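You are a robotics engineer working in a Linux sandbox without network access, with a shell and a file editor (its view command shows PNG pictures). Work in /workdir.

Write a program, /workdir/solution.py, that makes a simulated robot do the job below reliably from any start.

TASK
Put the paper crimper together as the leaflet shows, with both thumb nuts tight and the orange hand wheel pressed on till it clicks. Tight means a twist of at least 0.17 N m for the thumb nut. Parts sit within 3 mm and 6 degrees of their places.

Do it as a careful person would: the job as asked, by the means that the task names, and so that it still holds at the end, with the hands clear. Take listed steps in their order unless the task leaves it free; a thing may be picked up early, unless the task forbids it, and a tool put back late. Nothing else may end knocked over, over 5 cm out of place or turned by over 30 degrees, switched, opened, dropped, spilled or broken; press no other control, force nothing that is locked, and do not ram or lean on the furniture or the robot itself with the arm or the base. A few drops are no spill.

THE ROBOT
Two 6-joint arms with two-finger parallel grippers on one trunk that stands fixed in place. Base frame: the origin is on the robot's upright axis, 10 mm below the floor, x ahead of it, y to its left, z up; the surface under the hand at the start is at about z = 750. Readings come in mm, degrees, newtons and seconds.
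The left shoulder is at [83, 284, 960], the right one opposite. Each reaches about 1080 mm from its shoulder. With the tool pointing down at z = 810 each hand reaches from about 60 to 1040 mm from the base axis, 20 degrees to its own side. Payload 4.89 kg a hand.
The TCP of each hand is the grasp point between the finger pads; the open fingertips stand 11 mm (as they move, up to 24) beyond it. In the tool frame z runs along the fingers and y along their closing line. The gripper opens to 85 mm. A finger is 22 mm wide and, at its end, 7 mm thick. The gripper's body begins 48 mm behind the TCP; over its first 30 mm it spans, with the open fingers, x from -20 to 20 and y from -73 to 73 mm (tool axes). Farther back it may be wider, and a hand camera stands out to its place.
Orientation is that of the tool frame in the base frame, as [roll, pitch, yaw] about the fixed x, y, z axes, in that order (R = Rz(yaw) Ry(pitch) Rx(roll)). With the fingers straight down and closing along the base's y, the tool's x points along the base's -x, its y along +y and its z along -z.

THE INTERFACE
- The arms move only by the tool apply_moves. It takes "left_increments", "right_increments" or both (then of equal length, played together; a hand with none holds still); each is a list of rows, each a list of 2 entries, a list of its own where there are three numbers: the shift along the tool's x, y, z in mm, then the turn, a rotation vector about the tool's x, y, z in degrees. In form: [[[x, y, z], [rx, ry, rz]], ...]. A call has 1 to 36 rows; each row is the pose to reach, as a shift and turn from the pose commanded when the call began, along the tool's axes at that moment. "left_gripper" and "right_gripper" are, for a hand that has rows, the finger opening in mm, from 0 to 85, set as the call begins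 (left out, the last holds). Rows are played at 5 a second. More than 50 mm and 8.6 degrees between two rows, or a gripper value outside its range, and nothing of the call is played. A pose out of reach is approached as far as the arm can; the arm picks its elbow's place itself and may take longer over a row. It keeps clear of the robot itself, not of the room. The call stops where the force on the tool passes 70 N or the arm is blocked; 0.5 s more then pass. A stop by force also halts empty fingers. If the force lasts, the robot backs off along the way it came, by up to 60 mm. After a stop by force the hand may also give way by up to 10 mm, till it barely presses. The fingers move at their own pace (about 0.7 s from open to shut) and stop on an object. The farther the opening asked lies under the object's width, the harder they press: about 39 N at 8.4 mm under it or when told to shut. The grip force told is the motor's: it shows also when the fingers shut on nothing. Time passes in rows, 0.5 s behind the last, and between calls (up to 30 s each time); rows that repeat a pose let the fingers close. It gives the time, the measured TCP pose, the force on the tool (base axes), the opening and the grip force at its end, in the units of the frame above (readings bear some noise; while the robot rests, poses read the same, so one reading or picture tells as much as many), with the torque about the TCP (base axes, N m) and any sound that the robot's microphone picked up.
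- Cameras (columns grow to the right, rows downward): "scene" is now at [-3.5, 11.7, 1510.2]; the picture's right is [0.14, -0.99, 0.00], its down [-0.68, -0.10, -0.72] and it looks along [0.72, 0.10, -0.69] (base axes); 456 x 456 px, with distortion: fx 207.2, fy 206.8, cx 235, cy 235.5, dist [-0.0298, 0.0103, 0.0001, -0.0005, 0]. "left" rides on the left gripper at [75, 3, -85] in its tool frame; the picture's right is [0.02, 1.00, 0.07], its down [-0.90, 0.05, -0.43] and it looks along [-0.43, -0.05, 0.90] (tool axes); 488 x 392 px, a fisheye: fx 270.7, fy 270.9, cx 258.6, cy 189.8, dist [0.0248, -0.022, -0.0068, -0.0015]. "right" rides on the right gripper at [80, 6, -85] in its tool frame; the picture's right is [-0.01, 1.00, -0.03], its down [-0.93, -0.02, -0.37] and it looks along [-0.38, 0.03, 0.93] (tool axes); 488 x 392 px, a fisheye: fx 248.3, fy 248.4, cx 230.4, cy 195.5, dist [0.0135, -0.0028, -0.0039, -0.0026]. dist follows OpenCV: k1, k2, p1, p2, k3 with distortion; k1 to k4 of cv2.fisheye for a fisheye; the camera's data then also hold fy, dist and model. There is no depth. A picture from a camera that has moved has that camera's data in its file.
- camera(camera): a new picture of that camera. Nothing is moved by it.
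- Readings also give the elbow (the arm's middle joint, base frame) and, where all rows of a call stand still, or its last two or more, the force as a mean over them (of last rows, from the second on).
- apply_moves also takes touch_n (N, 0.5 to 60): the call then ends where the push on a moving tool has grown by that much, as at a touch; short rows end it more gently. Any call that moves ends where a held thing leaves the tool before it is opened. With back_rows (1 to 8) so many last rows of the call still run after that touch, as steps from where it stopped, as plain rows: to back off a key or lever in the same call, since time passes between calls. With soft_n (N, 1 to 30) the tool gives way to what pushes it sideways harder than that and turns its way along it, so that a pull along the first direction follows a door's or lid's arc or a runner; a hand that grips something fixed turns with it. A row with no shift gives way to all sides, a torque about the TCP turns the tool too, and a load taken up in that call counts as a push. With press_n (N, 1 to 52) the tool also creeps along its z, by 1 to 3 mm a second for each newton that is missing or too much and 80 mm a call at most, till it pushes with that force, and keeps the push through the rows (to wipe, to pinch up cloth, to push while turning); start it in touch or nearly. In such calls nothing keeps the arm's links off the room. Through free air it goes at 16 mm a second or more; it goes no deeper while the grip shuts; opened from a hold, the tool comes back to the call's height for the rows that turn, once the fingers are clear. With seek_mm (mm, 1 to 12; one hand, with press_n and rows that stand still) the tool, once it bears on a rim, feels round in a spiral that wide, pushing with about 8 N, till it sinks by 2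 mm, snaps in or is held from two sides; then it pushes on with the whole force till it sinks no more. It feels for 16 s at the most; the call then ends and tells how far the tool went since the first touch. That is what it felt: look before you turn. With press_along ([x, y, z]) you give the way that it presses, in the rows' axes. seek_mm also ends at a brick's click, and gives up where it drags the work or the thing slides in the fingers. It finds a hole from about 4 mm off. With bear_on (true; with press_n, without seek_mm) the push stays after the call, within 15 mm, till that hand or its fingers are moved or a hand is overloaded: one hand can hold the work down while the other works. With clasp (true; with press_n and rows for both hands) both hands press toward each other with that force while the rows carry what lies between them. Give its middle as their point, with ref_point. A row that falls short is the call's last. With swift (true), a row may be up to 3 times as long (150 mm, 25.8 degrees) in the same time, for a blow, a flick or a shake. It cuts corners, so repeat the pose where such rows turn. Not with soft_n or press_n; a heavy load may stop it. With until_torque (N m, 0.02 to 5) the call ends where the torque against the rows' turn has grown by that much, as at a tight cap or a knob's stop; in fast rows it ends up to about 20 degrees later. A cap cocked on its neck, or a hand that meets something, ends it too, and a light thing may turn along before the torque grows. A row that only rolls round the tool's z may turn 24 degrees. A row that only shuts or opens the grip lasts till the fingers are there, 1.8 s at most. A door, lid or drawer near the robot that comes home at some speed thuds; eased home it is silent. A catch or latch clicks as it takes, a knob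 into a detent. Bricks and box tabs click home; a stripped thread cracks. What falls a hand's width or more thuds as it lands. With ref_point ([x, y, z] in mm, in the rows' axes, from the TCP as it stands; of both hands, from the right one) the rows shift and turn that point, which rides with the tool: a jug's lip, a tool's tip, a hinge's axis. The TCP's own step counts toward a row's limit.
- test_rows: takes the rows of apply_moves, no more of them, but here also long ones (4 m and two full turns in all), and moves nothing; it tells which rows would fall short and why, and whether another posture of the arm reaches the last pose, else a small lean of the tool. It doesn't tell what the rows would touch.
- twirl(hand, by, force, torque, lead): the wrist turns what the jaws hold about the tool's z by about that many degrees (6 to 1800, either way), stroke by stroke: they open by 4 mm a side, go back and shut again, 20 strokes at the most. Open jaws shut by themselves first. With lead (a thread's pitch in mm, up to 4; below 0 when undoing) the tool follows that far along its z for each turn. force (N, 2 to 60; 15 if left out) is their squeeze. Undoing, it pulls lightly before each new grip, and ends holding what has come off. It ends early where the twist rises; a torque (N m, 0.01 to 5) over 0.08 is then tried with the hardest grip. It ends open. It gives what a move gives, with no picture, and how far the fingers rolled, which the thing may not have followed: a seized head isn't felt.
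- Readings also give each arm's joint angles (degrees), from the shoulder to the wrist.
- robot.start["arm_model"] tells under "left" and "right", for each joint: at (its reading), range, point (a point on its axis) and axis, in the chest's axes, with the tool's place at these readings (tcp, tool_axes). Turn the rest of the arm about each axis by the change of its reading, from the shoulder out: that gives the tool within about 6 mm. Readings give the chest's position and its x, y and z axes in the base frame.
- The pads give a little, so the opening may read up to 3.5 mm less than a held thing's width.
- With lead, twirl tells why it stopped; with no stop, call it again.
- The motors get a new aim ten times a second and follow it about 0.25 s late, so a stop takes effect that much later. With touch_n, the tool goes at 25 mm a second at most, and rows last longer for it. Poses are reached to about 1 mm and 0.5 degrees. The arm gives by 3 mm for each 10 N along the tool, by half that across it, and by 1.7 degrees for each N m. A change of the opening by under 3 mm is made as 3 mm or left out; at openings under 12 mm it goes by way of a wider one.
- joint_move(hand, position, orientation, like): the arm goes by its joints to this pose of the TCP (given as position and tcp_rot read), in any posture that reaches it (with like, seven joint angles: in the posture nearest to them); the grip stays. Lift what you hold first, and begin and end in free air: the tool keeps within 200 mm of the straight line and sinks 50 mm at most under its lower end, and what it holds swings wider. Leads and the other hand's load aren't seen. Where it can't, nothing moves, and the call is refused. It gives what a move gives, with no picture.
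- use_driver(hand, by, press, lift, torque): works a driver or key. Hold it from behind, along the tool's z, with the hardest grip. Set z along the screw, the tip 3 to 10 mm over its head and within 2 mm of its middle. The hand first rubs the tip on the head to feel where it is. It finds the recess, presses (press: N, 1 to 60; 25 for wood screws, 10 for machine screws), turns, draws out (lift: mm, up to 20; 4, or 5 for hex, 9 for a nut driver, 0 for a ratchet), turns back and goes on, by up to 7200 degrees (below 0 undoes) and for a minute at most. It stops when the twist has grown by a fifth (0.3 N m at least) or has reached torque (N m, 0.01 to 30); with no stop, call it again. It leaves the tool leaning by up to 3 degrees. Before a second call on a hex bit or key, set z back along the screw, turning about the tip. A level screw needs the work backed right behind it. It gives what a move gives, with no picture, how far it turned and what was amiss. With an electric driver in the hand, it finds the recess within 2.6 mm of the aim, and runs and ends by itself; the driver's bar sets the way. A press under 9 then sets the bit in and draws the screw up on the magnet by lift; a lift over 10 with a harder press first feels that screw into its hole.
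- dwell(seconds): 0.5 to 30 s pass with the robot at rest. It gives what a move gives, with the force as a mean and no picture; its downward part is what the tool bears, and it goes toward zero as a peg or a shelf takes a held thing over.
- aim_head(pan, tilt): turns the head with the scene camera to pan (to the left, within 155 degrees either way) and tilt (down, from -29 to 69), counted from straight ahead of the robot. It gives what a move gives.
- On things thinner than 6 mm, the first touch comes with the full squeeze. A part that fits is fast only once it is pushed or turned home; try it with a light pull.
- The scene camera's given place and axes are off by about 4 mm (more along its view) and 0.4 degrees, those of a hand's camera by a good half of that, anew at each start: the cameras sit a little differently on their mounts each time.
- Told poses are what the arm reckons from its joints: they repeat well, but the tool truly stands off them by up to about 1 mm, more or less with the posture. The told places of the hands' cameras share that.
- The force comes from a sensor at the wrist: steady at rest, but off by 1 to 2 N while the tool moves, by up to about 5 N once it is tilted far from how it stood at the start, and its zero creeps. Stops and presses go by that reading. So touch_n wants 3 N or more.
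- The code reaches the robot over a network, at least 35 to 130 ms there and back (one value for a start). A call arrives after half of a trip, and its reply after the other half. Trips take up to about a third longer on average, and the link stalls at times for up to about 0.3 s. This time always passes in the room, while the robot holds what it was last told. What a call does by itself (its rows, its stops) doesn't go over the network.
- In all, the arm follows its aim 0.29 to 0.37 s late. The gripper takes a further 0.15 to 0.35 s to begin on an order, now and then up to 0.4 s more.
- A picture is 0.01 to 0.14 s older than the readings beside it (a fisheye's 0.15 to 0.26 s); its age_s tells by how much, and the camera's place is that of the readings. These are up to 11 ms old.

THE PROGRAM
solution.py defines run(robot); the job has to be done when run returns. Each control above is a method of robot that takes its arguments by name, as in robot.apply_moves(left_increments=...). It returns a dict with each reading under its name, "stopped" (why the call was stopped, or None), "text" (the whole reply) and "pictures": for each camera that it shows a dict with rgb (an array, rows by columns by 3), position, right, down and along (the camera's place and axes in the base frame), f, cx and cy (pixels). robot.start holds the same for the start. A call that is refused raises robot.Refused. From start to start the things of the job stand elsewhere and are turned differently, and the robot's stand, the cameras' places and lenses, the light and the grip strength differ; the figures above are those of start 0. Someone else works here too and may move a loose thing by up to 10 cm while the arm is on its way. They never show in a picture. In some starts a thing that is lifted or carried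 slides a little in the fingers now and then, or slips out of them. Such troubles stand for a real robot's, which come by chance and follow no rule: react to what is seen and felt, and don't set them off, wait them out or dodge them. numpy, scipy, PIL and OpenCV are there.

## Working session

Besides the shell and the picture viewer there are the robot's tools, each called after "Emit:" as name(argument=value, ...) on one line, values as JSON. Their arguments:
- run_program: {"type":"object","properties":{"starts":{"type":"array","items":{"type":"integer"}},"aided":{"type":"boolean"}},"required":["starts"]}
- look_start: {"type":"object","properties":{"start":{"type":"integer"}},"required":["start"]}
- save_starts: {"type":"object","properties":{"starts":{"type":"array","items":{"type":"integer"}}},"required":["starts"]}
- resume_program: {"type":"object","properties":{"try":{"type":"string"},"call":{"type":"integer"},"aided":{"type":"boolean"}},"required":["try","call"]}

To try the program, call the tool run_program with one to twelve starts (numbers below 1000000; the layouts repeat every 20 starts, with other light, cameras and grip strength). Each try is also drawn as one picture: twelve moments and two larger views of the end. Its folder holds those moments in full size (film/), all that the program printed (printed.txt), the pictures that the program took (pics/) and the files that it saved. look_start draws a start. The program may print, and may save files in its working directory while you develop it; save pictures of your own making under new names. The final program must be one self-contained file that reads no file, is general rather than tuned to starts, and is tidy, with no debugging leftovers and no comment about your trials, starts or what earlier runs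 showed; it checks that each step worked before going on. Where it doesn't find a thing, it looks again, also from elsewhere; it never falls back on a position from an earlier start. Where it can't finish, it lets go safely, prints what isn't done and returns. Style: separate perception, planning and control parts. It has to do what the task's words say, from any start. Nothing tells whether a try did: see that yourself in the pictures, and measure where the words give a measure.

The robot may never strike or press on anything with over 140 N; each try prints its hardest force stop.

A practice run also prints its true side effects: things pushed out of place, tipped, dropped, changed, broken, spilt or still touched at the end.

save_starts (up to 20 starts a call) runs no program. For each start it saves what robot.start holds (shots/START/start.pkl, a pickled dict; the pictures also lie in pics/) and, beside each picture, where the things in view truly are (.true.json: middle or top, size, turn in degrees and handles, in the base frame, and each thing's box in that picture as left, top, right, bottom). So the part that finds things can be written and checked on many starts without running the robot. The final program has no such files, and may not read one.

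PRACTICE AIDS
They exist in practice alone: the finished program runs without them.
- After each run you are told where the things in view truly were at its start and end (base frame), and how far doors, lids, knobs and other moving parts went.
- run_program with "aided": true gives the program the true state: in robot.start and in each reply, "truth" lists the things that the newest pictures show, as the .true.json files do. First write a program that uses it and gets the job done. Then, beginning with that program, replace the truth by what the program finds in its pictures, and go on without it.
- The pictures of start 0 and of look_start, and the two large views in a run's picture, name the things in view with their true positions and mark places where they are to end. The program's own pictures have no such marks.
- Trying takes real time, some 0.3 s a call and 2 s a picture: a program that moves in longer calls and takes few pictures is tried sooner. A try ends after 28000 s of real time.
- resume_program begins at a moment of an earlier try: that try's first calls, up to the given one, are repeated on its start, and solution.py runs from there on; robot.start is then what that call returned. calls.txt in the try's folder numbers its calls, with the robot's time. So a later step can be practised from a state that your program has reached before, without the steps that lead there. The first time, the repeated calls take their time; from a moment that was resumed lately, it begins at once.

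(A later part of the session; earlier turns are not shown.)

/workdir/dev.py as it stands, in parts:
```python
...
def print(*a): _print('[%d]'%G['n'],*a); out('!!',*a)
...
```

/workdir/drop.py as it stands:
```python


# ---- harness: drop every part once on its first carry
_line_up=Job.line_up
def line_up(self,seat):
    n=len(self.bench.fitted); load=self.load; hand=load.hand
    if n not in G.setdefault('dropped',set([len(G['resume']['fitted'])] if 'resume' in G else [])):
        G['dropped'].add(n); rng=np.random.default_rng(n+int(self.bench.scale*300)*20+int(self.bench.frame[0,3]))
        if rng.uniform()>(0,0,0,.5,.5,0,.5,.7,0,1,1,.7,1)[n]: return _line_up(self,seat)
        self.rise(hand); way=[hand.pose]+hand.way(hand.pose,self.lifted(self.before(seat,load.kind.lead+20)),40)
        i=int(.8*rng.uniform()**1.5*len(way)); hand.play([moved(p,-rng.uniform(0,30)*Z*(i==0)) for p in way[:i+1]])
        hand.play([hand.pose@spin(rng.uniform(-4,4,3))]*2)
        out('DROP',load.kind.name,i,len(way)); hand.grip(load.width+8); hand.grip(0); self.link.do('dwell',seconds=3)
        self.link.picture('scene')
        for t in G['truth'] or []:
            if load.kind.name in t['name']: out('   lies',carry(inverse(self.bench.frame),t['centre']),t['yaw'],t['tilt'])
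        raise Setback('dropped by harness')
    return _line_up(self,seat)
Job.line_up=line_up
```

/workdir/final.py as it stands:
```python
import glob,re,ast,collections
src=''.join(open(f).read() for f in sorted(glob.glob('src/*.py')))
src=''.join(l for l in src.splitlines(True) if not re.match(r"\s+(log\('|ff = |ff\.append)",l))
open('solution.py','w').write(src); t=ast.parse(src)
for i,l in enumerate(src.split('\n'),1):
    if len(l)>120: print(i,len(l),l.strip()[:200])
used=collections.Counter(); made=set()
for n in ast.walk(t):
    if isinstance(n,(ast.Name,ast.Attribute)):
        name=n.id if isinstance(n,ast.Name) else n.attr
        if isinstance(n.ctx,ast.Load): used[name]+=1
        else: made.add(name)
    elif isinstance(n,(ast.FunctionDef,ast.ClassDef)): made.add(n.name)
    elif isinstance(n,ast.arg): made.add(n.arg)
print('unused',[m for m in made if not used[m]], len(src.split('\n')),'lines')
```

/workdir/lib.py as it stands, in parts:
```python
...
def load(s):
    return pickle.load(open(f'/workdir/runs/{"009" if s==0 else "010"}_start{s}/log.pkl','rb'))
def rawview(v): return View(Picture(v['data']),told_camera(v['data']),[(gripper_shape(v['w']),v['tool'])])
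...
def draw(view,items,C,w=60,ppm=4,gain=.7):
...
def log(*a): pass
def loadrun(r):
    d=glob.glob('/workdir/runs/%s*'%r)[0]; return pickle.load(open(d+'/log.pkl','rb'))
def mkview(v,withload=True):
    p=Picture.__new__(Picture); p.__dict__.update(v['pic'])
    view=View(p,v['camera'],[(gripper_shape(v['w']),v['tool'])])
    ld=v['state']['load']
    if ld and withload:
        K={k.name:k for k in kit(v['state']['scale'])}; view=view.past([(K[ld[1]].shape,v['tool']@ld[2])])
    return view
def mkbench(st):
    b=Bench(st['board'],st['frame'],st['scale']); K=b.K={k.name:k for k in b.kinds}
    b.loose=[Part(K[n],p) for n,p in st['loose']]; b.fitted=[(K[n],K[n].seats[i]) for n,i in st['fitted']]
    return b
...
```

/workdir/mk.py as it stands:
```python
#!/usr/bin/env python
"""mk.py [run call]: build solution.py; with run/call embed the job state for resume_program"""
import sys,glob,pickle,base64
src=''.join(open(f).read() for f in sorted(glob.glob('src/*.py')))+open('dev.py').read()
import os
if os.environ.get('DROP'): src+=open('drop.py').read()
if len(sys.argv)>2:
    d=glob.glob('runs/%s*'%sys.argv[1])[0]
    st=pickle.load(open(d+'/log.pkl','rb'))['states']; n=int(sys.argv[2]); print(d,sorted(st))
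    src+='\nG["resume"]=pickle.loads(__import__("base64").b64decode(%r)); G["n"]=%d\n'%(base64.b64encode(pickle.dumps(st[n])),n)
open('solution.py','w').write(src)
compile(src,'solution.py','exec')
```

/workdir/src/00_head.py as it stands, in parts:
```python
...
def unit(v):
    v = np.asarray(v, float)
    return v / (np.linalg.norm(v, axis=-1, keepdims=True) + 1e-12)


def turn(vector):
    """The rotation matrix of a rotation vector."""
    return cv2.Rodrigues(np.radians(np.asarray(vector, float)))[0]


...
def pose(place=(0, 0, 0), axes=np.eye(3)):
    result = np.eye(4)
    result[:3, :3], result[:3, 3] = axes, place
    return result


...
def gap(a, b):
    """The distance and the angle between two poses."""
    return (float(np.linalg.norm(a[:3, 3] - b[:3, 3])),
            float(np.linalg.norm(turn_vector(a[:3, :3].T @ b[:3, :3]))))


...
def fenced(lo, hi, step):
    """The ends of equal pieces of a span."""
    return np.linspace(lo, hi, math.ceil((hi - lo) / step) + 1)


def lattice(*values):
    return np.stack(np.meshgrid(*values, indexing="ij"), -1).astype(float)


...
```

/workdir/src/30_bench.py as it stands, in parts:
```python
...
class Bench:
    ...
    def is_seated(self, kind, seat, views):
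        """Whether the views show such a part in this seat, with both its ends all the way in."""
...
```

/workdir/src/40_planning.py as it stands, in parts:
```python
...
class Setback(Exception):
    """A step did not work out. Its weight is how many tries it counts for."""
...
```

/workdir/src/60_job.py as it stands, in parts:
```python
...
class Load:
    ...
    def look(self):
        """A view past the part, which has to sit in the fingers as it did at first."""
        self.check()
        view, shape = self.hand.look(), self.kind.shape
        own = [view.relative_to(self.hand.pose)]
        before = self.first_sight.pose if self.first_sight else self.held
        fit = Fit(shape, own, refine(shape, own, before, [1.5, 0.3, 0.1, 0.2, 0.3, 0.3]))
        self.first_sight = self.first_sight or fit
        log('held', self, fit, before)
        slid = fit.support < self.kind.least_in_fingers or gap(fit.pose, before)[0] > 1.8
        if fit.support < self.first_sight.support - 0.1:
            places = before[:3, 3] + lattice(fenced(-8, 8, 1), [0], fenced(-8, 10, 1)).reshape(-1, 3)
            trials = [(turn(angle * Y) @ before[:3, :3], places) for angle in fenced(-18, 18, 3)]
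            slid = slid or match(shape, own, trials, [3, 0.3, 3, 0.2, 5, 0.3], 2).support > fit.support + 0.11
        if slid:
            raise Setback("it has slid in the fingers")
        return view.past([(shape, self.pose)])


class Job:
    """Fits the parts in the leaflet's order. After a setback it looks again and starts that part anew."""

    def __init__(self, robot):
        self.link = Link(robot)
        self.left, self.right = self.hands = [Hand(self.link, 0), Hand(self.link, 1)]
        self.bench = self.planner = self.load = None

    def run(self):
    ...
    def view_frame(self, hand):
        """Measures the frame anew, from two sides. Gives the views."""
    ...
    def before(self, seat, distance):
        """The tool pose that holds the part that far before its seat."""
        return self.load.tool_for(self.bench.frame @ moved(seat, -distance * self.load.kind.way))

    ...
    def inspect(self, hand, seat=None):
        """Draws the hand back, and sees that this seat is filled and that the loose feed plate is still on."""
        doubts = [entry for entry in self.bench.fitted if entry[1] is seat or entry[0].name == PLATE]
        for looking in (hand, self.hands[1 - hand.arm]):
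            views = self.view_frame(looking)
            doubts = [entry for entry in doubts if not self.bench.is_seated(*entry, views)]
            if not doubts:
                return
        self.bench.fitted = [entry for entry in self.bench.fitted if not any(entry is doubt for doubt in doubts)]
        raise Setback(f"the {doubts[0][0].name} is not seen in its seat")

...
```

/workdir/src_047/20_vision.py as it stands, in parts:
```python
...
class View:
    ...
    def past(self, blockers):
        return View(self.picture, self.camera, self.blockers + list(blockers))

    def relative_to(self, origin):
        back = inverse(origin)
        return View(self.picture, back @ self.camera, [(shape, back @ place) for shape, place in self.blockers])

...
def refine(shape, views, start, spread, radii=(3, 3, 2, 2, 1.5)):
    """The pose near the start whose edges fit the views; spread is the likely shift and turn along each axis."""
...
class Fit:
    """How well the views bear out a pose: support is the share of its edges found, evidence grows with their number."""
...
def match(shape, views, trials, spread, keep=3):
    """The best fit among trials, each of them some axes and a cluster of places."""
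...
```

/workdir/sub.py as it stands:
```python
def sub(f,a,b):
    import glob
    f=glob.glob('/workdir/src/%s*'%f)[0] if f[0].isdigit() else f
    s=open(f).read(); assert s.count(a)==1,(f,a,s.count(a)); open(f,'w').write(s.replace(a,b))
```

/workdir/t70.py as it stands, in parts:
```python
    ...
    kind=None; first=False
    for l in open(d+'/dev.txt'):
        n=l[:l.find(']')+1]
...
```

```bash
cd /workdir && cat > t72.py <<'E'
exec(open('lib.py').read())
ims=[]
for d in sorted(sum([glob.glob('runs/%s*'%p) for p in sys.argv[1:]],[])):
    D=pickle.load(open(d+'/log.pkl','rb')); V={v['n']:v for v in D['views']}; first=None
    for l in open(d+'/dev.txt'):
        if ' TAKE ' in l: first=None
        if '  held ' not in l: continue
        v=V[int(l[1:l.index(']')])]; B=mkbench(v['state']); ld=v['state']['load']; shape=B.K[ld[1]].shape
        own=[mkview(v,False).relative_to(v['tool'])]; before=first.pose if first else ld[2]
        fit=Fit(shape,own,refine(shape,own,before,[1.5,.3,.1,.2,.3,.3]))
        if not first: first=fit; own0=own
        if fit.support<first.support-.1 or gap(fit.pose,before)[0]>1.8:
            places = before[:3, 3] + lattice(fenced(-8, 8, 1), [0], fenced(-8, 10, 1)).reshape(-1, 3)
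            trials = [(turn(angle * Y) @ before[:3, :3], places) for angle in fenced(-18, 18, 3)]
            m=match(shape, own, trials, [3, 0.3, 3, 0.2, 5, 0.3], 2); slid=m.support>fit.support+.11 or gap(fit.pose,before)[0]>1.8
            print(d[5:],v['n'],ld[1],'%.2f %.2f %.2f'%(first.support,fit.support,m.support),'ev %.0f %.0f %.0f'%(first.evidence,fit.evidence,m.evidence),(m.pose[:3,3]-before[:3,3]).round(1),'%.0f'%gap(m.pose,before)[1],'SLID' if slid else '')
            if slid: ims.append(np.vstack([draw(o[0],it,before[:3,3],56,2.8) for o,it in ((own0,[(shape,before)]),(own,[(shape,before),(shape,m.pose)]))]))
while len(ims)%7: ims.append(ims[0]*0)
cv2.imwrite('o.png',np.vstack([np.hstack(ims[i:i+7]) for i in range(0,len(ims),7)])[...,::-1])
E
python t72.py 047 048
```

```text
047_start24 391 white bearing 0.76 0.48 0.76 ev 54 4 53 [-0.2  0.   3.8] 1 SLID
047_start24 607 bridge 0.73 0.40 0.78 ev 51 -10 60 [-0.3  0.   5.1] 0 SLID
047_start24 754 thumb nut 0.90 0.77 0.89 ev 40 28 38 [-2.6  0.1  2.8] 1 SLID
047_start34 591 thumb nut 0.91 0.81 0.91 ev 35 27 34 [-1.7 -0.1  2.4] 0 
047_start34 694 hand wheel 0.87 0.73 0.76 ev 35 24 26 [-0.8 -0.   0.5] 0 
047_start34 699 hand wheel 0.87 0.75 0.79 ev 35 25 29 [ 1.1  0.  -1. ] 1 
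047_start37 552 thumb nut 0.86 0.72 0.85 ev 40 25 36 [-2.2  0.5  2.1] 0 SLID
047_start37 585 thumb nut 0.88 0.75 0.83 ev 38 26 34 [-2.4  0.1  2.9] 2 
047_start37 590 thumb nut 0.88 0.75 0.85 ev 38 26 35 [-2.   0.3  2.6] 1 
047_start37 656 hand wheel 0.76 0.46 0.78 ev 26 1 27 [0.8 0.1 0.2] 5 SLID
048_start20 88 feed plate 0.69 0.32 0.73 ev 49 -28 56 [-0.8  0.   6.2] 1 SLID
048_start20 516 thumb nut 0.86 0.74 0.81 ev 34 24 31 [-1.9 -0.2  3. ] 1 
048_start20 586 thumb nut 0.90 0.80 0.86 ev 41 31 40 [-2.  -0.1  2.7] 1 
048_start20 591 thumb nut 0.90 0.73 0.78 ev 41 25 32 [-2.  -0.2  2.6] 1 
048_start20 659 hand wheel 0.88 0.73 0.78 ev 39 24 28 [ 1.3  0.3 -0.7] 1 
048_start21 442 black bearing 0.77 0.61 0.71 ev 36 18 27 [-0.4  0.   2.3] 14 
048_start21 589 thumb nut 0.86 0.71 0.86 ev 39 25 39 [-2.  -0.2  3.1] 2 SLID
048_start21 622 thumb nut 0.87 0.72 0.86 ev 41 26 39 [-1.7  0.1  2.7] 0 SLID
048_start21 654 thumb nut 0.87 0.76 0.88 ev 41 30 42 [-1.7 -0.   2.6] 0 SLID
048_start23 402 black bearing 0.55 0.71 0.77 ev 12 37 44 [-3.   0.3  0.9] 2 SLID
048_start23 519 thumb nut 0.90 0.77 0.88 ev 38 31 42 [-1.9 -0.7  2.8] 1 SLID
048_start23 718 hand wheel 0.82 0.69 0.78 ev 34 23 27 [ 1.5  0.1 -0.8] 1 
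048_start26 88 feed plate 0.81 0.71 0.77 ev 75 54 65 [-0.8  0.   1.1] 0 
048_start28 364 black bearing 0.72 0.62 0.75 ev 34 24 37 [-2.8  0.   3.7] 2 SLID
048_start28 600 thumb nut 0.90 0.77 0.85 ev 39 27 35 [-1.2  0.   2.5] 1 
048_start29 669 thumb nut 0.87 0.77 0.82 ev 37 28 32 [-1.5  0.4  1.3] 1 
048_start38 361 short roller 0.72 0.61 0.70 ev 39 23 37 [0.6 0.3 0.7] 1 
```

View /workdir/o.png

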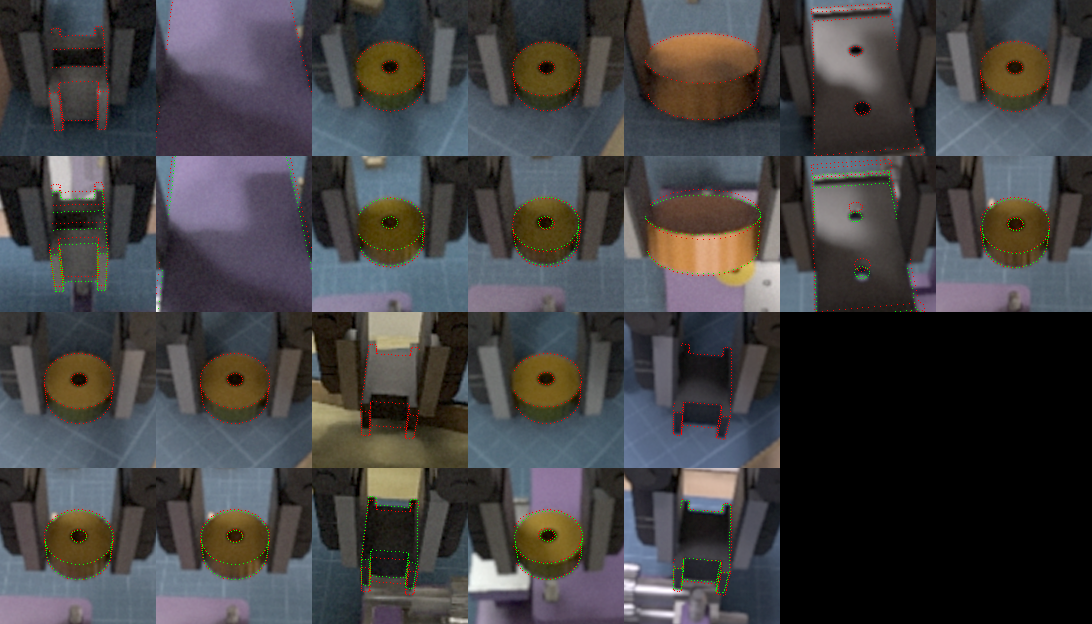

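```bash
cd /workdir && python - <<'E'
from sub import sub
s=open('src/60_job.py').read()
a=s.index('        slid = fit.support <'); b=s.index('class Job')
s=s[:a]+'''        if (fit.support < self.kind.least_in_fingers or gap(fit.pose, before)[0] > 1.8
                or fit.support < self.first_sight.support - 0.1 and self._fits_better_elsewhere(own, fit)):
            raise Setback("it has slid in the fingers")
        return view.past([(shape, self.pose)])

    def _fits_better_elsewhere(self, views, fit):
        """A shift along the line of sight doesn't count: a change of background looks the same."""
        place, axes = self.first_sight.pose[:3, 3], self.first_sight.pose[:3, :3]
        places = place + lattice(fenced(-8, 8, 1), [0], fenced(-8, 10, 1)).reshape(-1, 3)
        trials = [(turn(angle * Y) @ axes, places) for angle in fenced(-18, 18, 3)]
        other = match(self.kind.shape, views, trials, [3, 0.3, 3, 0.2, 5, 0.3], 2)
        aside = np.linalg.norm(np.cross(other.pose[:3, 3] - place, unit(place - views[0].eye)))
        return other.support > fit.support + 0.11 and (aside > 1.2 or gap(other.pose, fit.pose)[1] > 3)


'''+s[b:]
open('src/60_job.py','w').write(s)
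sub('60','''        for looking in (hand, self.hands[1 - hand.arm]):
            views = self.view_frame(looking)
            doubts = [entry for entry in doubts if not self.bench.is_seated(*entry, views)]
            if not doubts:
                return
''','''        all_views = []
        for looking in (hand, self.hands[1 - hand.arm]):
            all_views += self.view_frame(looking)
            for views in (all_views[-2:], all_views):
                doubts = [entry for entry in doubts if not self.bench.is_seated(*entry, views)]
            if not doubts:
                return
''')
E
python final.py; python mk.py; ./seg.sh 048_start38 660 800 130 | grep -v "press \["
```

```text
unused ['_', '__len__', '__init__'] 2072 lines
[666] lies 0.94 0.44 0.13
[668] TAKE hand wheel right [ 529.6 -204.2 754.1] lean 25 hold [ 0. 0. 20.8] open 53 w 38.9/38.9 err [-0.7 -0.3 -0.8] 
[670] held hand wheel [-0.4 0.2 0. ] [ 0. 0. -0.] sup 0.90 w 38.9
[672] apply_moves 1413.6 ['heard: thud', 'stopped in row 9 (right hand): the held thing left the tool; the commanded pose is no
[672] !! hand wheel: the right hand was stopped: stopped in row 9 (right hand): the held thing left the tool; the commanded pose i
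[672] ATTEMPT hand wheel t 1413.6 cpu 52
[678] frame [-0.3 -0.1] -0.0 sup 0.82
[684] frame [0.1 0.1] -0.1 sup 0.83
[684] at seat 0.42 [-0.8 2.6 2.6]
[699] seek hand wheel [573.7 -75. 758.4] 0 sup 0.86 tilt 166
[699] bed hand wheel [ 0. 0. -1.1] [ 0.9 -4.5 -0. ] 2.8
[707] bed hand wheel [ 0. 0. -1.4] [ 0.4 -4.2 0. ] 2.9
[713] lies 0.46 1.07 0.01
[715] TAKE hand wheel right [574.7 -75.2 757.3] lean 21 hold [-0. 0. 19.3] open 53 w 38.5/38.9 err [-0.4 0.6 -0.4] LAY
[721] ATTEMPT hand wheel t 1491.3 cpu 55
[728] unreachable [ 411.4 -165.7 780. ] [ 299.8 -117.2 989.1] row 6, 7, 8 (row 6: joint 6 at its end (1 is at the shoulder)
[730] unreachable [ 407.8 -164.1 776.9] [250.5 -95.1 947.4] row 6, 7, 8 (row 6: the arm would meet the robot's body; shor
[731] unreachable [ 409.7 -169.7 779.4] [ 276.1 -170.7 981.2] row 5, 6, 7 (row 5: the arm would meet the robot's body; shor
[732] unreachable [ 406.3 -167.3 776.4] [ 231.2 -138.8 940.9] row 6, 7, 8 (row 6: the arm would meet the robot's body; shor
[734] unreachable [ 405. -162.9 772.9] [212.8 -78.2 893.2] row 8 (row 8: the arm would meet the robot's body; short by 2
[735] unreachable [ 406. -160.6 772.6] [226.6 -47.2 888.9] row 6, 7, 8 (row 6: the arm would meet the robot's body; shor
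[751] lies 0.73 0.33 0.06
[753] TAKE hand wheel right [ 429.9 -170. 764.3] lean 30 hold [-4. 0. 19.3] open 53 w 38.5/38.9 err [0. 0. 0.6] LAY
[759] ATTEMPT hand wheel t 1540.6 cpu 68
[772] lies 0.95 0.27 0.06
[774] TAKE hand wheel right [ 431.9 -169.2 754.1] lean 25 hold [ 0. 0. 20.8] open 53 w 38.5/38.9 err [ 0.1 0.1 -0.2] 
[776] held hand wheel [-0.4 0.1 -0. ] [ 0. 0. -0.] sup 0.89 w 38.5
[780] held hand wheel [0. 0.1 0. ] [ 0. 0.2 -0. ] sup 0.83 w 38.5
[780] stands 0.96 1.16 0.06
[785] held hand wheel [0.7 0.2 0. ] [ 0. 0.2 -0. ] sup 0.83 w 38.5
[794] insert hand wheel (0, 0) short -0.9 [-2.3 -1.7 -1.4]
[797] apply_moves 1604.8 ['heard: snap']
[797] pressed 6.88 1.43
```

```bash
cd /workdir && python mk.py && tail -3 solution.py
```

```text
def run(robot):
    try: _run(robot)
    finally: pickle.dump(dict(views=G['views'],states=G.get('states')),open('log.pkl','wb'))
```

Emit:
run_program(starts=[132,135,214,307,419,503,618,709,811,901,1015,1112])

```text
start 132: the program ran to its end; ended at 1355 s after 700 calls; force stops 0; side effects: none; picture: runs/049_start132/film.png
truly, at the start (base frame, mm): brass bearing middle [512.0, 317.0, 755.0], turned 28.0 degrees; brass bearing middle [686.0, 46.0, 755.0], turned 143.0 degrees; white bearing middle [560.0, 247.0, 760.0], turned -68.0 degrees; white bearing middle [511.0, 56.0, 760.0], turned -75.0 degrees; black bearing middle [604.0, -90.0, 756.0], turned 123.0 degrees; black bearing middle [431.0, -66.0, 756.0], turned -123.0 degrees; long roller middle [609.0, 245.0, 764.0], turned 3.0 degrees; short roller middle [677.0, 257.0, 764.0], turned -177.0 degrees; crimper bridge middle [710.0, -188.0, 759.0], turned 121.0 degrees; feed plate middle [594.0, -162.0, 761.0], turned 67.0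 degrees; hand wheel middle [694.0, -66.0, 758.0], turned 12.0 degrees; thumb nut middle [553.0, 127.0, 755.0], turned -97.0 degrees; thumb nut middle [457.0, -231.0, 755.0], turned -112.0 degrees; crimper frame middle [604.0, 28.0, 797.0], turned -87.0 degrees; blue project board middle [579.0, 27.0, 751.0], turned -87.0 degrees; leaflet middle [879.0, -22.0, 869.0], turned -85.0 degrees
truly, at the end (base frame, mm): brass bearing middle [616.0, 86.0, 781.0], turned 93.0 degrees; white bearing middle [623.0, -31.0, 799.0], turned -87.0 degrees; white bearing middle [615.0, 86.0, 799.0], turned -87.0 degrees; black bearing middle [622.0, -30.0, 819.0], turned 93.0 degrees; long roller middle [620.0, 19.0, 787.0], turned 3.0 degrees; crimper bridge middle [618.0, 27.0, 831.0], turned -87.0 degrees; feed plate middle [573.0, 25.0, 799.0], turned 93.0 degrees; hand wheel middle [624.0, -55.0, 787.0], turned -177.0 degrees; thumb nut middle [633.0, 87.0, 841.0], turned 111.0 degrees; thumb nut middle [605.0, -31.0, 841.0], turned -26.0 degrees; crimper frame middle [605.0, 27.0, 797.0], turned -87.0 degrees; blue project board middle [579.0, 26.0, 751.0], turned -87.0 degrees

start 135: the program ran to its end; ended at 1437 s after 684 calls; force stops 0; side effects: none; picture: runs/049_start135/film.png
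truly, at the start (base frame, mm): brass bearing middle [366.0, 210.0, 757.0], turned 162.0 degrees; brass bearing middle [461.0, -5.0, 757.0], turned 45.0 degrees; white bearing middle [640.0, 8.0, 762.0], turned -140.0 degrees; white bearing middle [471.0, 235.0, 762.0], turned 130.0 degrees; black bearing middle [430.0, 135.0, 758.0], turned 145.0 degrees; black bearing middle [487.0, -147.0, 758.0], turned 159.0 degrees; long roller middle [546.0, 200.0, 766.0], turned 6.0 degrees; short roller middle [613.0, 214.0, 766.0], turned -174.0 degrees; crimper bridge middle [654.0, -239.0, 761.0], turned -82.0 degrees; feed plate middle [557.0, -204.0, 763.0], turned -87.0 degrees; hand wheel middle [488.0, -248.0, 760.0], turned -80.0 degrees; thumb nut middle [427.0, -273.0, 757.0], turned -140.0 degrees; thumb nut middle [431.0, -166.0, 757.0], turned 14.0 degrees; crimper frame middle [550.0, -18.0, 799.0], turned -84.0 degrees; blue project board middle [524.0, -20.0, 753.0], turned -84.0 degrees; leaflet middle [819.0, 57.0, 871.0], turned -78.0 degrees
truly, at the end (base frame, mm): brass bearing middle [558.0, 42.0, 783.0], turned 95.0 degrees; white bearing middle [569.0, -75.0, 801.0], turned -85.0 degrees; white bearing middle [558.0, 41.0, 801.0], turned 95.0 degrees; black bearing middle [558.0, 42.0, 821.0], turned 95.0 degrees; black bearing middle [569.0, -75.0, 821.0], turned 95.0 degrees; long roller middle [564.0, -25.0, 789.0], turned 5.0 degrees; short roller middle [563.0, -18.0, 813.0], turned -175.0 degrees; crimper bridge middle [563.0, -17.0, 833.0], turned 95.0 degrees; feed plate middle [517.0, -20.0, 801.0], turned -85.0 degrees; hand wheel middle [571.0, -100.0, 789.0], turned -175.0 degrees; thumb nut middle [575.0, 44.0, 844.0], turned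 76.0 degrees; thumb nut middle [551.0, -76.0, 844.0], turned -134.0 degrees; crimper frame middle [550.0, -18.0, 799.0], turned -85.0 degrees; blue project board middle [525.0, -20.0, 753.0], turned -84.0 degrees

start 214: the program ran to its end; ended at 1650 s after 845 calls; force stops 1, the hardest at 70 N; side effects: none; picture: runs/049_start214/film.png
truly, at the start (base frame, mm): brass bearing middle [350.0, 54.0, 754.0], turned -29.0 degrees; brass bearing middle [365.0, -81.0, 754.0], turned 20.0 degrees; white bearing middle [471.0, 320.0, 759.0], turned -30.0 degrees; white bearing middle [389.0, 13.0, 759.0], turned 10.0 degrees; black bearing middle [621.0, 170.0, 755.0], turned -151.0 degrees; black bearing middle [467.0, -83.0, 755.0], turned 95.0 degrees; long roller middle [522.0, 258.0, 759.0], turned 7.0 degrees; short roller middle [609.0, 269.0, 763.0], turned -180.0 degrees; crimper bridge middle [603.0, -193.0, 757.0], turned 36.0 degrees; feed plate middle [515.0, -136.0, 760.0], turned -93.0 degrees; hand wheel middle [457.0, -195.0, 757.0], turned -49.0 degrees; thumb nut middle [439.0, 87.0, 754.0], turned -36.0 degrees; thumb nut middle [358.0, -140.0, 754.0], turned -96.0 degrees; crimper frame middle [525.0, 47.0, 796.0], turned -90.0 degrees; leaflet middle [810.0, 28.0, 869.0], turned -98.0 degrees; blue project board middle [500.0, 47.0, 750.0], turned -90.0 degrees
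truly, at the end (base frame, mm): brass bearing middle [538.0, 108.0, 779.0], turned 90.0 degrees; white bearing middle [538.0, 108.0, 798.0], turned -90.0 degrees; white bearing middle [538.0, -8.0, 798.0], turned -90.0 degrees; black bearing middle [538.0, -8.0, 817.0], turned 90.0 degrees; long roller middle [539.0, 42.0, 786.0], turned 0.0 degrees; crimper bridge middle [539.0, 51.0, 829.0], turned 90.0 degrees; feed plate middle [493.0, 50.0, 797.0], turned -90.0 degrees; hand wheel middle [539.0, -32.0, 786.0], turned -180.0 degrees; thumb nut middle [555.0, 108.0, 840.0], turned 69.0 degrees; thumb nut middle [521.0, -8.0, 840.0], turned 147.0 degrees; crimper frame middle [525.0, 50.0, 796.0], turned -90.0 degrees; blue project board middle [500.0, 47.0, 750.0], turned -90.0 degrees
[88] feed plate: it has slid in the fingers
[107] feed plate: it is not where it was
[283] white bearing: it has slid in the fingers
[341] white bearing: it is not where it was
[434] black bearing: it is not between the fingers
[773] hand wheel: the hand wheel has left the fingers
[776] hand wheel: the right hand was stopped: stopped in row 3 (right hand): the held thing left the tool; the commanded pose is now the measured one

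start 307: the program ran to its end; ended at 1350 s after 656 calls; force stops 0; side effects: none; picture: runs/049_start307/film.png
truly, at the start (base frame, mm): brass bearing middle [457.0, 243.0, 757.0], turned 120.0 degrees; brass bearing middle [388.0, -97.0, 757.0], turned 105.0 degrees; white bearing middle [374.0, 85.0, 762.0], turned -112.0 degrees; white bearing middle [602.0, -28.0, 762.0], turned 14.0 degrees; black bearing middle [579.0, 89.0, 758.0], turned 3.0 degrees; black bearing middle [342.0, -20.0, 758.0], turned -102.0 degrees; long roller middle [524.0, 215.0, 763.0], turned 10.0 degrees; short roller middle [628.0, 189.0, 762.0], turned -145.0 degrees; crimper bridge middle [606.0, -269.0, 761.0], turned -81.0 degrees; feed plate middle [506.0, -213.0, 763.0], turned 111.0 degrees; hand wheel middle [533.0, -276.0, 760.0], turned -62.0 degrees; thumb nut middle [611.0, -130.0, 757.0], turned 62.0 degrees; thumb nut middle [407.0, -326.0, 757.0], turned 11.0 degrees; leaflet middle [781.0, 40.0, 871.0], turned -86.0 degrees; crimper frame middle [520.0, -26.0, 799.0], turned -91.0 degrees; blue project board middle [495.0, -25.0, 753.0], turned -91.0 degrees
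truly, at the end (base frame, mm): brass bearing middle [536.0, 34.0, 783.0], turned 89.0 degrees; white bearing middle [536.0, 34.0, 802.0], turned -91.0 degrees; white bearing middle [534.0, -85.0, 802.0], turned -91.0 degrees; black bearing middle [536.0, 34.0, 821.0], turned 89.0 degrees; black bearing middle [534.0, -85.0, 821.0], turned -91.0 degrees; long roller middle [535.0, -34.0, 789.0], turned -1.0 degrees; short roller middle [535.0, -27.0, 813.0], turned 179.0 degrees; crimper bridge middle [536.0, -25.0, 834.0], turned 89.0 degrees; feed plate middle [489.0, -25.0, 801.0], turned -91.0 degrees; hand wheel middle [534.0, -109.0, 789.0], turned 179.0 degrees; thumb nut middle [516.0, -85.0, 845.0], turned 163.0 degrees; thumb nut middle [554.0, 33.0, 845.0], turned 110.0 degrees; crimper frame middle [521.0, -25.0, 799.0], turned -91.0 degrees; blue project board middle [495.0, -25.0, 753.0], turned -91.0 degrees

start 419: the program ran to its end; ended at 1387 s after 703 calls; force stops 0; side effects: none; picture: runs/049_start419/film.png
truly, at the start (base frame, mm): brass bearing middle [388.0, 203.0, 756.0], turned -140.0 degrees; brass bearing middle [347.0, 73.0, 756.0], turned 136.0 degrees; white bearing middle [399.0, -149.0, 761.0], turned 94.0 degrees; white bearing middle [394.0, 10.0, 761.0], turned 12.0 degrees; black bearing middle [417.0, 73.0, 757.0], turned 165.0 degrees; black bearing middle [343.0, 282.0, 746.0], turned 147.0 degrees; long roller middle [493.0, 153.0, 765.0], turned 2.0 degrees; short roller middle [557.0, 163.0, 761.0], turned 155.0 degrees; crimper bridge middle [569.0, -253.0, 760.0], turned 103.0 degrees; feed plate middle [482.0, -229.0, 762.0], turned -91.0 degrees; hand wheel middle [481.0,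 -379.0, 748.0], turned -91.0 degrees; thumb nut middle [374.0, -231.0, 756.0], turned 159.0 degrees; thumb nut middle [412.0, -313.0, 756.0], turned 162.0 degrees; leaflet middle [743.0, -100.0, 872.0], turned -85.0 degrees; crimper frame middle [485.0, -53.0, 796.0], turned -88.0 degrees
truly, at the end (base frame, mm): brass bearing middle [497.0, 3.0, 781.0], turned 92.0 degrees; white bearing middle [500.0, -109.0, 798.0], turned 92.0 degrees; white bearing middle [496.0, 3.0, 798.0], turned 92.0 degrees; black bearing middle [496.0, 3.0, 817.0], turned -88.0 degrees; black bearing middle [499.0, -108.0, 817.0], turned 92.0 degrees; long roller middle [498.0, -61.0, 787.0], turned 2.0 degrees; short roller middle [498.0, -53.0, 809.0], turned 2.0 degrees; crimper bridge middle [498.0, -53.0, 828.0], turned -88.0 degrees; feed plate middle [454.0, -54.0, 798.0], turned -89.0 degrees; hand wheel middle [500.0, -131.0, 787.0], turned -178.0 degrees; thumb nut middle [483.0, -109.0, 838.0], turned -57.0 degrees; thumb nut middle [513.0, 3.0, 838.0], turned 164.0 degrees; crimper frame middle [485.0, -53.0, 796.0], turned -88.0 degrees; blue project board middle [461.0, -54.0, 752.0], turned -88.0 degrees
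[555] thumb nut: the right hand was stopped: stopped in row 7 (right hand): the held thing left the tool; the commanded pose is now the measured one

start 503: the program ran to its end; ended at 1326 s after 683 calls; force stops 0; side effects: none; picture: runs/049_start503/film.png
truly, at the start (base frame, mm): brass bearing middle [506.0, 146.0, 763.0], turned -69.0 degrees; brass bearing middle [406.0, -49.0, 763.0], turned 159.0 degrees; white bearing middle [669.0, 4.0, 768.0], turned -128.0 degrees; white bearing middle [465.0, -109.0, 768.0], turned 88.0 degrees; black bearing middle [647.0, -170.0, 764.0], turned -143.0 degrees; black bearing middle [387.0, 104.0, 759.0], turned 115.0 degrees; long roller middle [595.0, 104.0, 772.0], turned -3.0 degrees; short roller middle [663.0, 109.0, 768.0], turned -150.0 degrees; crimper bridge middle [618.0, -325.0, 766.0], turned -132.0 degrees; feed plate middle [549.0, -291.0, 769.0], turned -96.0 degrees; hand wheel middle [409.0, -201.0, 766.0], turned -172.0 degrees; thumb nut middle [472.0, -299.0, 763.0], turned -46.0 degrees; thumb nut middle [461.0, -376.0, 763.0], turned 4.0 degrees; crimper frame middle [568.0, -109.0, 805.0], turned -93.0 degrees; blue project board middle [543.0, -108.0, 759.0], turned -93.0 degrees; leaflet middle [854.0, -104.0, 878.0], turned -105.0 degrees
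truly, at the end (base frame, mm): brass bearing middle [584.0, -51.0, 788.0], turned -93.0 degrees; white bearing middle [584.0, -52.0, 807.0], turned -93.0 degrees; white bearing middle [577.0, -167.0, 807.0], turned 87.0 degrees; black bearing middle [577.0, -167.0, 826.0], turned -93.0 degrees; black bearing middle [584.0, -52.0, 826.0], turned 87.0 degrees; long roller middle [580.0, -118.0, 795.0], turned -3.0 degrees; short roller middle [580.0, -109.0, 818.0], turned 177.0 degrees; crimper bridge middle [580.0, -109.0, 838.0], turned -93.0 degrees; feed plate middle [535.0, -107.0, 806.0], turned -93.0 degrees; hand wheel middle [575.0, -191.0, 795.0], turned -4.0 degrees; thumb nut middle [560.0, -166.0, 849.0], turned -45.0 degrees; thumb nut middle [601.0, -53.0, 849.0], turned 6.0 degrees; crimper frame middle [567.0, -109.0, 805.0], turned -93.0 degrees; blue project board middle [543.0, -107.0, 759.0], turned -93.0 degrees
[268] white bearing: it is not where it was

start 618: the program ran to its end; ended at 1437 s after 689 calls; force stops 0; side effects: none; picture: runs/049_start618/film.png
truly, at the start (base frame, mm): brass bearing middle [431.0, 104.0, 751.0], turned -160.0 degrees; brass bearing middle [465.0, 167.0, 751.0], turned 96.0 degrees; white bearing middle [375.0, 156.0, 756.0], turned -11.0 degrees; white bearing middle [488.0, -101.0, 756.0], turned 99.0 degrees; black bearing middle [448.0, 323.0, 752.0], turned -34.0 degrees; black bearing middle [379.0, 90.0, 752.0], turned -85.0 degrees; long roller middle [540.0, 283.0, 755.0], turned 42.0 degrees; short roller middle [604.0, 297.0, 759.0], turned -174.0 degrees; crimper bridge middle [647.0, -149.0, 755.0], turned -58.0 degrees; feed plate middle [548.0, -108.0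, 756.0], turned 80.0 degrees; hand wheel middle [529.0, -204.0, 754.0], turned 135.0 degrees; thumb nut middle [387.0, 29.0, 751.0], turned -133.0 degrees; thumb nut middle [452.0, -20.0, 751.0], turned 57.0 degrees; leaflet middle [827.0, 96.0, 866.0], turned -77.0 degrees; crimper frame middle [545.0, 76.0, 791.0], turned -84.0 degrees; blue project board middle [521.0, 73.0, 747.0], turned -84.0 degrees
truly, at the end (base frame, mm): brass bearing middle [555.0, 131.0, 775.0], turned 95.0 degrees; white bearing middle [555.0, 131.0, 793.0], turned 95.0 degrees; white bearing middle [566.0, 20.0, 793.0], turned 96.0 degrees; black bearing middle [555.0, 131.0, 811.0], turned -85.0 degrees; black bearing middle [566.0, 21.0, 811.0], turned -85.0 degrees; long roller middle [561.0, 68.0, 781.0], turned 5.0 degrees; short roller middle [560.0, 76.0, 804.0], turned -175.0 degrees; crimper bridge middle [561.0, 77.0, 823.0], turned 96.0 degrees; feed plate middle [517.0, 72.0, 792.0], turned 96.0 degrees; hand wheel middle [568.0, -3.0, 781.0], turned 5.0 degrees; thumb nut middle [572.0, 133.0, 833.0], turned -42.0 degrees; thumb nut middle [549.0, 19.0, 833.0], turned -52.0 degrees; crimper frame middle [548.0, 75.0, 791.0], turned -84.0 degrees; blue project board middle [521.0, 73.0, 747.0], turned -84.0 degrees
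[546] thumb nut: the right hand was stopped: stopped in row 7 (right hand): the held thing left the tool; the commanded pose is now the measured one

start 709: the program ran to its end; ended at 1521 s after 726 calls; force stops 0; side effects: none; picture: runs/049_start709/film.png
truly, at the start (base frame, mm): brass bearing middle [459.0, 100.0, 764.0], turned 52.0 degrees; brass bearing middle [505.0, 210.0, 764.0], turned -58.0 degrees; white bearing middle [540.0, -106.0, 769.0], turned -178.0 degrees; white bearing middle [421.0, 150.0, 769.0], turned 44.0 degrees; black bearing middle [473.0, 296.0, 765.0], turned 102.0 degrees; black bearing middle [343.0, 39.0, 753.0], turned 28.0 degrees; long roller middle [575.0, 234.0, 772.0], turned 1.0 degrees; short roller middle [643.0, 243.0, 772.0], turned -179.0 degrees; crimper bridge middle [648.0, -223.0, 768.0], turned 118.0 degrees; feed plate middle [559.0, -185.0, 769.0], turned 84.0 degrees; hand wheel middle [477.0, -258.0, 767.0], turned 60.0 degrees; thumb nut middle [477.0, -19.0, 764.0], turned 167.0 degrees; thumb nut middle [451.0, -127.0, 764.0], turned -122.0 degrees; leaflet middle [831.0, -59.0, 878.0], turned -93.0 degrees; crimper frame middle [561.0, 16.0, 805.0], turned -89.0 degrees; blue project board middle [536.0, 16.0, 759.0], turned -89.0 degrees
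truly, at the end (base frame, mm): brass bearing middle [575.0, 76.0, 789.0], turned 91.0 degrees; white bearing middle [577.0, -41.0, 808.0], turned 91.0 degrees; white bearing middle [575.0, 76.0, 808.0], turned 91.0 degrees; black bearing middle [574.0, 76.0, 827.0], turned 91.0 degrees; black bearing middle [577.0, -41.0, 827.0], turned -89.0 degrees; long roller middle [576.0, 10.0, 795.0], turned 1.0 degrees; short roller middle [576.0, 18.0, 819.0], turned -179.0 degrees; crimper bridge middle [576.0, 18.0, 839.0], turned -88.0 degrees; feed plate middle [530.0, 17.0, 807.0], turned 92.0 degrees; hand wheel middle [577.0, -65.0, 795.0], turned 1.0 degrees; thumb nut middle [560.0, -42.0, 850.0], turned -45.0 degrees; thumb nut middle [592.0, 76.0, 850.0], turned 106.0 degrees; crimper frame middle [562.0, 17.0, 805.0], turned -88.0 degrees; blue project board middle [536.0, 16.0, 759.0], turned -89.0 degrees

start 811: the program ran to its end; ended at 1487 s after 732 calls; force stops 0; side effects: none; picture: runs/049_start811/film.png
truly, at the start (base frame, mm): brass bearing middle [455.0, 272.0, 765.0], turned -109.0 degrees; brass bearing middle [360.0, -70.0, 765.0], turned -119.0 degrees; white bearing middle [351.0, 43.0, 770.0], turned -137.0 degrees; white bearing middle [438.0, 189.0, 770.0], turned -156.0 degrees; black bearing middle [346.0, 151.0, 766.0], turned 167.0 degrees; black bearing middle [315.0, 250.0, 761.0], turned 87.0 degrees; long roller middle [524.0, 234.0, 773.0], turned -2.0 degrees; short roller middle [594.0, 240.0, 769.0], turned -142.0 degrees; crimper bridge middle [569.0, -227.0, 769.0], turned 39.0 degrees; feed plate middle [483.0, -170.0, 770.0], turned -95.0 degrees; hand wheel middle [427.0, -283.0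, 768.0], turned 141.0 degrees; thumb nut middle [394.0, 115.0, 765.0], turned -44.0 degrees; thumb nut middle [401.0, 72.0, 765.0], turned -146.0 degrees; crimper frame middle [500.0, 16.0, 807.0], turned -92.0 degrees; blue project board middle [474.0, 17.0, 760.0], turned -92.0 degrees; leaflet middle [784.0, 14.0, 879.0], turned -90.0 degrees
truly, at the end (base frame, mm): brass bearing middle [516.0, 77.0, 790.0], turned -91.0 degrees; white bearing middle [513.0, -41.0, 809.0], turned -92.0 degrees; white bearing middle [516.0, 77.0, 809.0], turned -92.0 degrees; black bearing middle [513.0, -41.0, 829.0], turned 89.0 degrees; long roller middle [514.0, 9.0, 797.0], turned -1.0 degrees; crimper bridge middle [514.0, 19.0, 841.0], turned 89.0 degrees; feed plate middle [468.0, 19.0, 808.0], turned -92.0 degrees; hand wheel middle [512.0, -66.0, 797.0], turned -1.0 degrees; thumb nut middle [495.0, -40.0, 852.0], turned 127.0 degrees; thumb nut middle [533.0, 77.0, 852.0], turned 116.0 degrees; crimper frame middle [500.0, 19.0, 807.0], turned -92.0 degrees; blue project board middle [474.0, 17.0, 760.0], turned -92.0 degrees
[195] long roller: it is not where it was

start 901: the program ran to its end; ended at 1959 s after 1008 calls; force stops 0; side effects: none; picture: runs/049_start901/film.png
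truly, at the start (base frame, mm): brass bearing middle [408.0, -121.0, 756.0], turned -11.0 degrees; brass bearing middle [595.0, 17.0, 756.0], turned -147.0 degrees; white bearing middle [443.0, 209.0, 761.0], turned -28.0 degrees; white bearing middle [616.0, 124.0, 761.0], turned -11.0 degrees; black bearing middle [430.0, 253.0, 757.0], turned 174.0 degrees; black bearing middle [296.0, 6.0, 746.0], turned 129.0 degrees; long roller middle [521.0, 214.0, 765.0], turned -2.0 degrees; short roller middle [588.0, 219.0, 765.0], turned -2.0 degrees; crimper bridge middle [575.0, -209.0, 760.0], turned -109.0 degrees; feed plate middle [479.0, -181.0, 761.0], turned 80.0 degrees; hand wheel middle [374.0, -293.0, 759.0], turned 85.0 degrees; thumb nut middle [417.0, -228.0, 756.0], turned 54.0 degrees; thumb nut middle [399.0, -13.0, 756.0], turned -173.0 degrees; leaflet middle [771.0, -83.0, 871.0], turned -87.0 degrees; crimper frame middle [496.0, 1.0, 797.0], turned -92.0 degrees; blue project board middle [471.0, 2.0, 752.0], turned -92.0 degrees
truly, at the end (base frame, mm): brass bearing middle [515.0, -45.0, 781.0], turned -91.0 degrees; brass bearing middle [517.0, 70.0, 781.0], turned -91.0 degrees; white bearing middle [515.0, -46.0, 799.0], turned -91.0 degrees; white bearing middle [518.0, 70.0, 799.0], turned 89.0 degrees; black bearing middle [518.0, 70.0, 818.0], turned 88.0 degrees; black bearing middle [514.0, -45.0, 818.0], turned 88.0 degrees; long roller middle [516.0, 5.0, 787.0], turned -1.0 degrees; crimper bridge middle [516.0, 13.0, 830.0], turned -92.0 degrees; feed plate middle [359.0, 232.0, 766.0], turned 88.0 degrees; hand wheel middle [374.0, -293.0, 759.0], turned 85.0 degrees; thumb nut middle [535.0, 69.0, 841.0], turned 164.0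 degrees; thumb nut middle [497.0, -45.0, 841.0], turned -168.0 degrees; crimper frame middle [502.0, 12.0, 797.0], turned -92.0 degrees; blue project board middle [471.0, 2.0, 752.0], turned -92.0 degrees
[235] white bearing: it is not where it was
[656] thumb nut: the feed plate is not seen in its seat
[692] feed plate: it is not where it was
[735] feed plate: the fingers did not close on it squarely
[980] feed plate: the fingers did not close on it squarely
[1006] Not finished: the feed plate could not be fitted. Still to be fitted: feed plate, hand wheel.

start 1015: the program ran to its end; ended at 1350 s after 680 calls; force stops 0; side effects: none; picture: runs/049_start1015/film.png
truly, at the start (base frame, mm): brass bearing middle [366.0, 210.0, 757.0], turned 162.0 degrees; brass bearing middle [461.0, -5.0, 757.0], turned 45.0 degrees; white bearing middle [640.0, 8.0, 762.0], turned -140.0 degrees; white bearing middle [471.0, 235.0, 762.0], turned 130.0 degrees; black bearing middle [430.0, 135.0, 758.0], turned 145.0 degrees; black bearing middle [487.0, -147.0, 758.0], turned 159.0 degrees; long roller middle [546.0, 200.0, 766.0], turned 6.0 degrees; short roller middle [613.0, 214.0, 766.0], turned -174.0 degrees; crimper bridge middle [654.0, -239.0, 761.0], turned -82.0 degrees; feed plate middle [557.0, -204.0, 763.0], turned -87.0 degrees; hand wheel middle [488.0, -248.0, 760.0], turned -80.0 degrees; thumb nut middle [427.0, -273.0, 757.0], turned -140.0 degrees; thumb nut middle [431.0, -166.0, 757.0], turned 14.0 degrees; crimper frame middle [550.0, -18.0, 799.0], turned -84.0 degrees; leaflet middle [819.0, 57.0, 871.0], turned -78.0 degrees; blue project board middle [524.0, -20.0, 753.0], turned -84.0 degrees
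truly, at the end (base frame, mm): brass bearing middle [557.0, 45.0, 783.0], turned 95.0 degrees; white bearing middle [569.0, -73.0, 801.0], turned -85.0 degrees; white bearing middle [558.0, 45.0, 801.0], turned 95.0 degrees; black bearing middle [558.0, 44.0, 821.0], turned 95.0 degrees; black bearing middle [569.0, -72.0, 821.0], turned 96.0 degrees; long roller middle [564.0, -22.0, 789.0], turned 6.0 degrees; short roller middle [563.0, -14.0, 813.0], turned -175.0 degrees; crimper bridge middle [563.0, -15.0, 833.0], turned 96.0 degrees; feed plate middle [517.0, -18.0, 801.0], turned -85.0 degrees; hand wheel middle [571.0, -96.0, 789.0], turned -174.0 degrees; thumb nut middle [575.0, 46.0, 844.0], turned 60.0 degrees; thumb nut middle [551.0, -74.0, 844.0], turned -134.0 degrees; crimper frame middle [549.0, -15.0, 799.0], turned -85.0 degrees; blue project board middle [525.0, -20.0, 753.0], turned -84.0 degrees

start 1112: the program ran to its end; ended at 1381 s after 678 calls; force stops 0; side effects: none; picture: runs/049_start1112/film.png
truly, at the start (base frame, mm): brass bearing middle [512.0, 317.0, 755.0], turned 28.0 degrees; brass bearing middle [686.0, 46.0, 755.0], turned 143.0 degrees; white bearing middle [560.0, 247.0, 760.0], turned -68.0 degrees; white bearing middle [511.0, 56.0, 760.0], turned -75.0 degrees; black bearing middle [604.0, -90.0, 756.0], turned 123.0 degrees; black bearing middle [431.0, -66.0, 756.0], turned -123.0 degrees; long roller middle [609.0, 245.0, 764.0], turned 3.0 degrees; short roller middle [677.0, 257.0, 764.0], turned -177.0 degrees; crimper bridge middle [710.0, -188.0, 759.0], turned 121.0 degrees; feed plate middle [594.0, -162.0, 761.0], turned 67.0 degrees; hand wheel middle [694.0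, -66.0, 758.0], turned 12.0 degrees; thumb nut middle [553.0, 127.0, 755.0], turned -97.0 degrees; thumb nut middle [457.0, -231.0, 755.0], turned -112.0 degrees; crimper frame middle [604.0, 28.0, 797.0], turned -87.0 degrees; blue project board middle [579.0, 27.0, 751.0], turned -87.0 degrees
truly, at the end (base frame, mm): brass bearing middle [615.0, 88.0, 781.0], turned 94.0 degrees; white bearing middle [623.0, -29.0, 799.0], turned -86.0 degrees; white bearing middle [615.0, 88.0, 799.0], turned -86.0 degrees; black bearing middle [623.0, -29.0, 819.0], turned 94.0 degrees; long roller middle [620.0, 21.0, 787.0], turned 4.0 degrees; crimper bridge middle [619.0, 30.0, 831.0], turned -86.0 degrees; feed plate middle [572.0, 27.0, 799.0], turned 94.0 degrees; hand wheel middle [625.0, -53.0, 787.0], turned -176.0 degrees; thumb nut middle [632.0, 89.0, 841.0], turned 113.0 degrees; thumb nut middle [605.0, -30.0, 841.0], turned -78.0 degrees; crimper frame middle [605.0, 29.0, 797.0], turned -86.0 degrees; blue project board middle [579.0, 27.0, 751.0], turned -87.0 degrees
```

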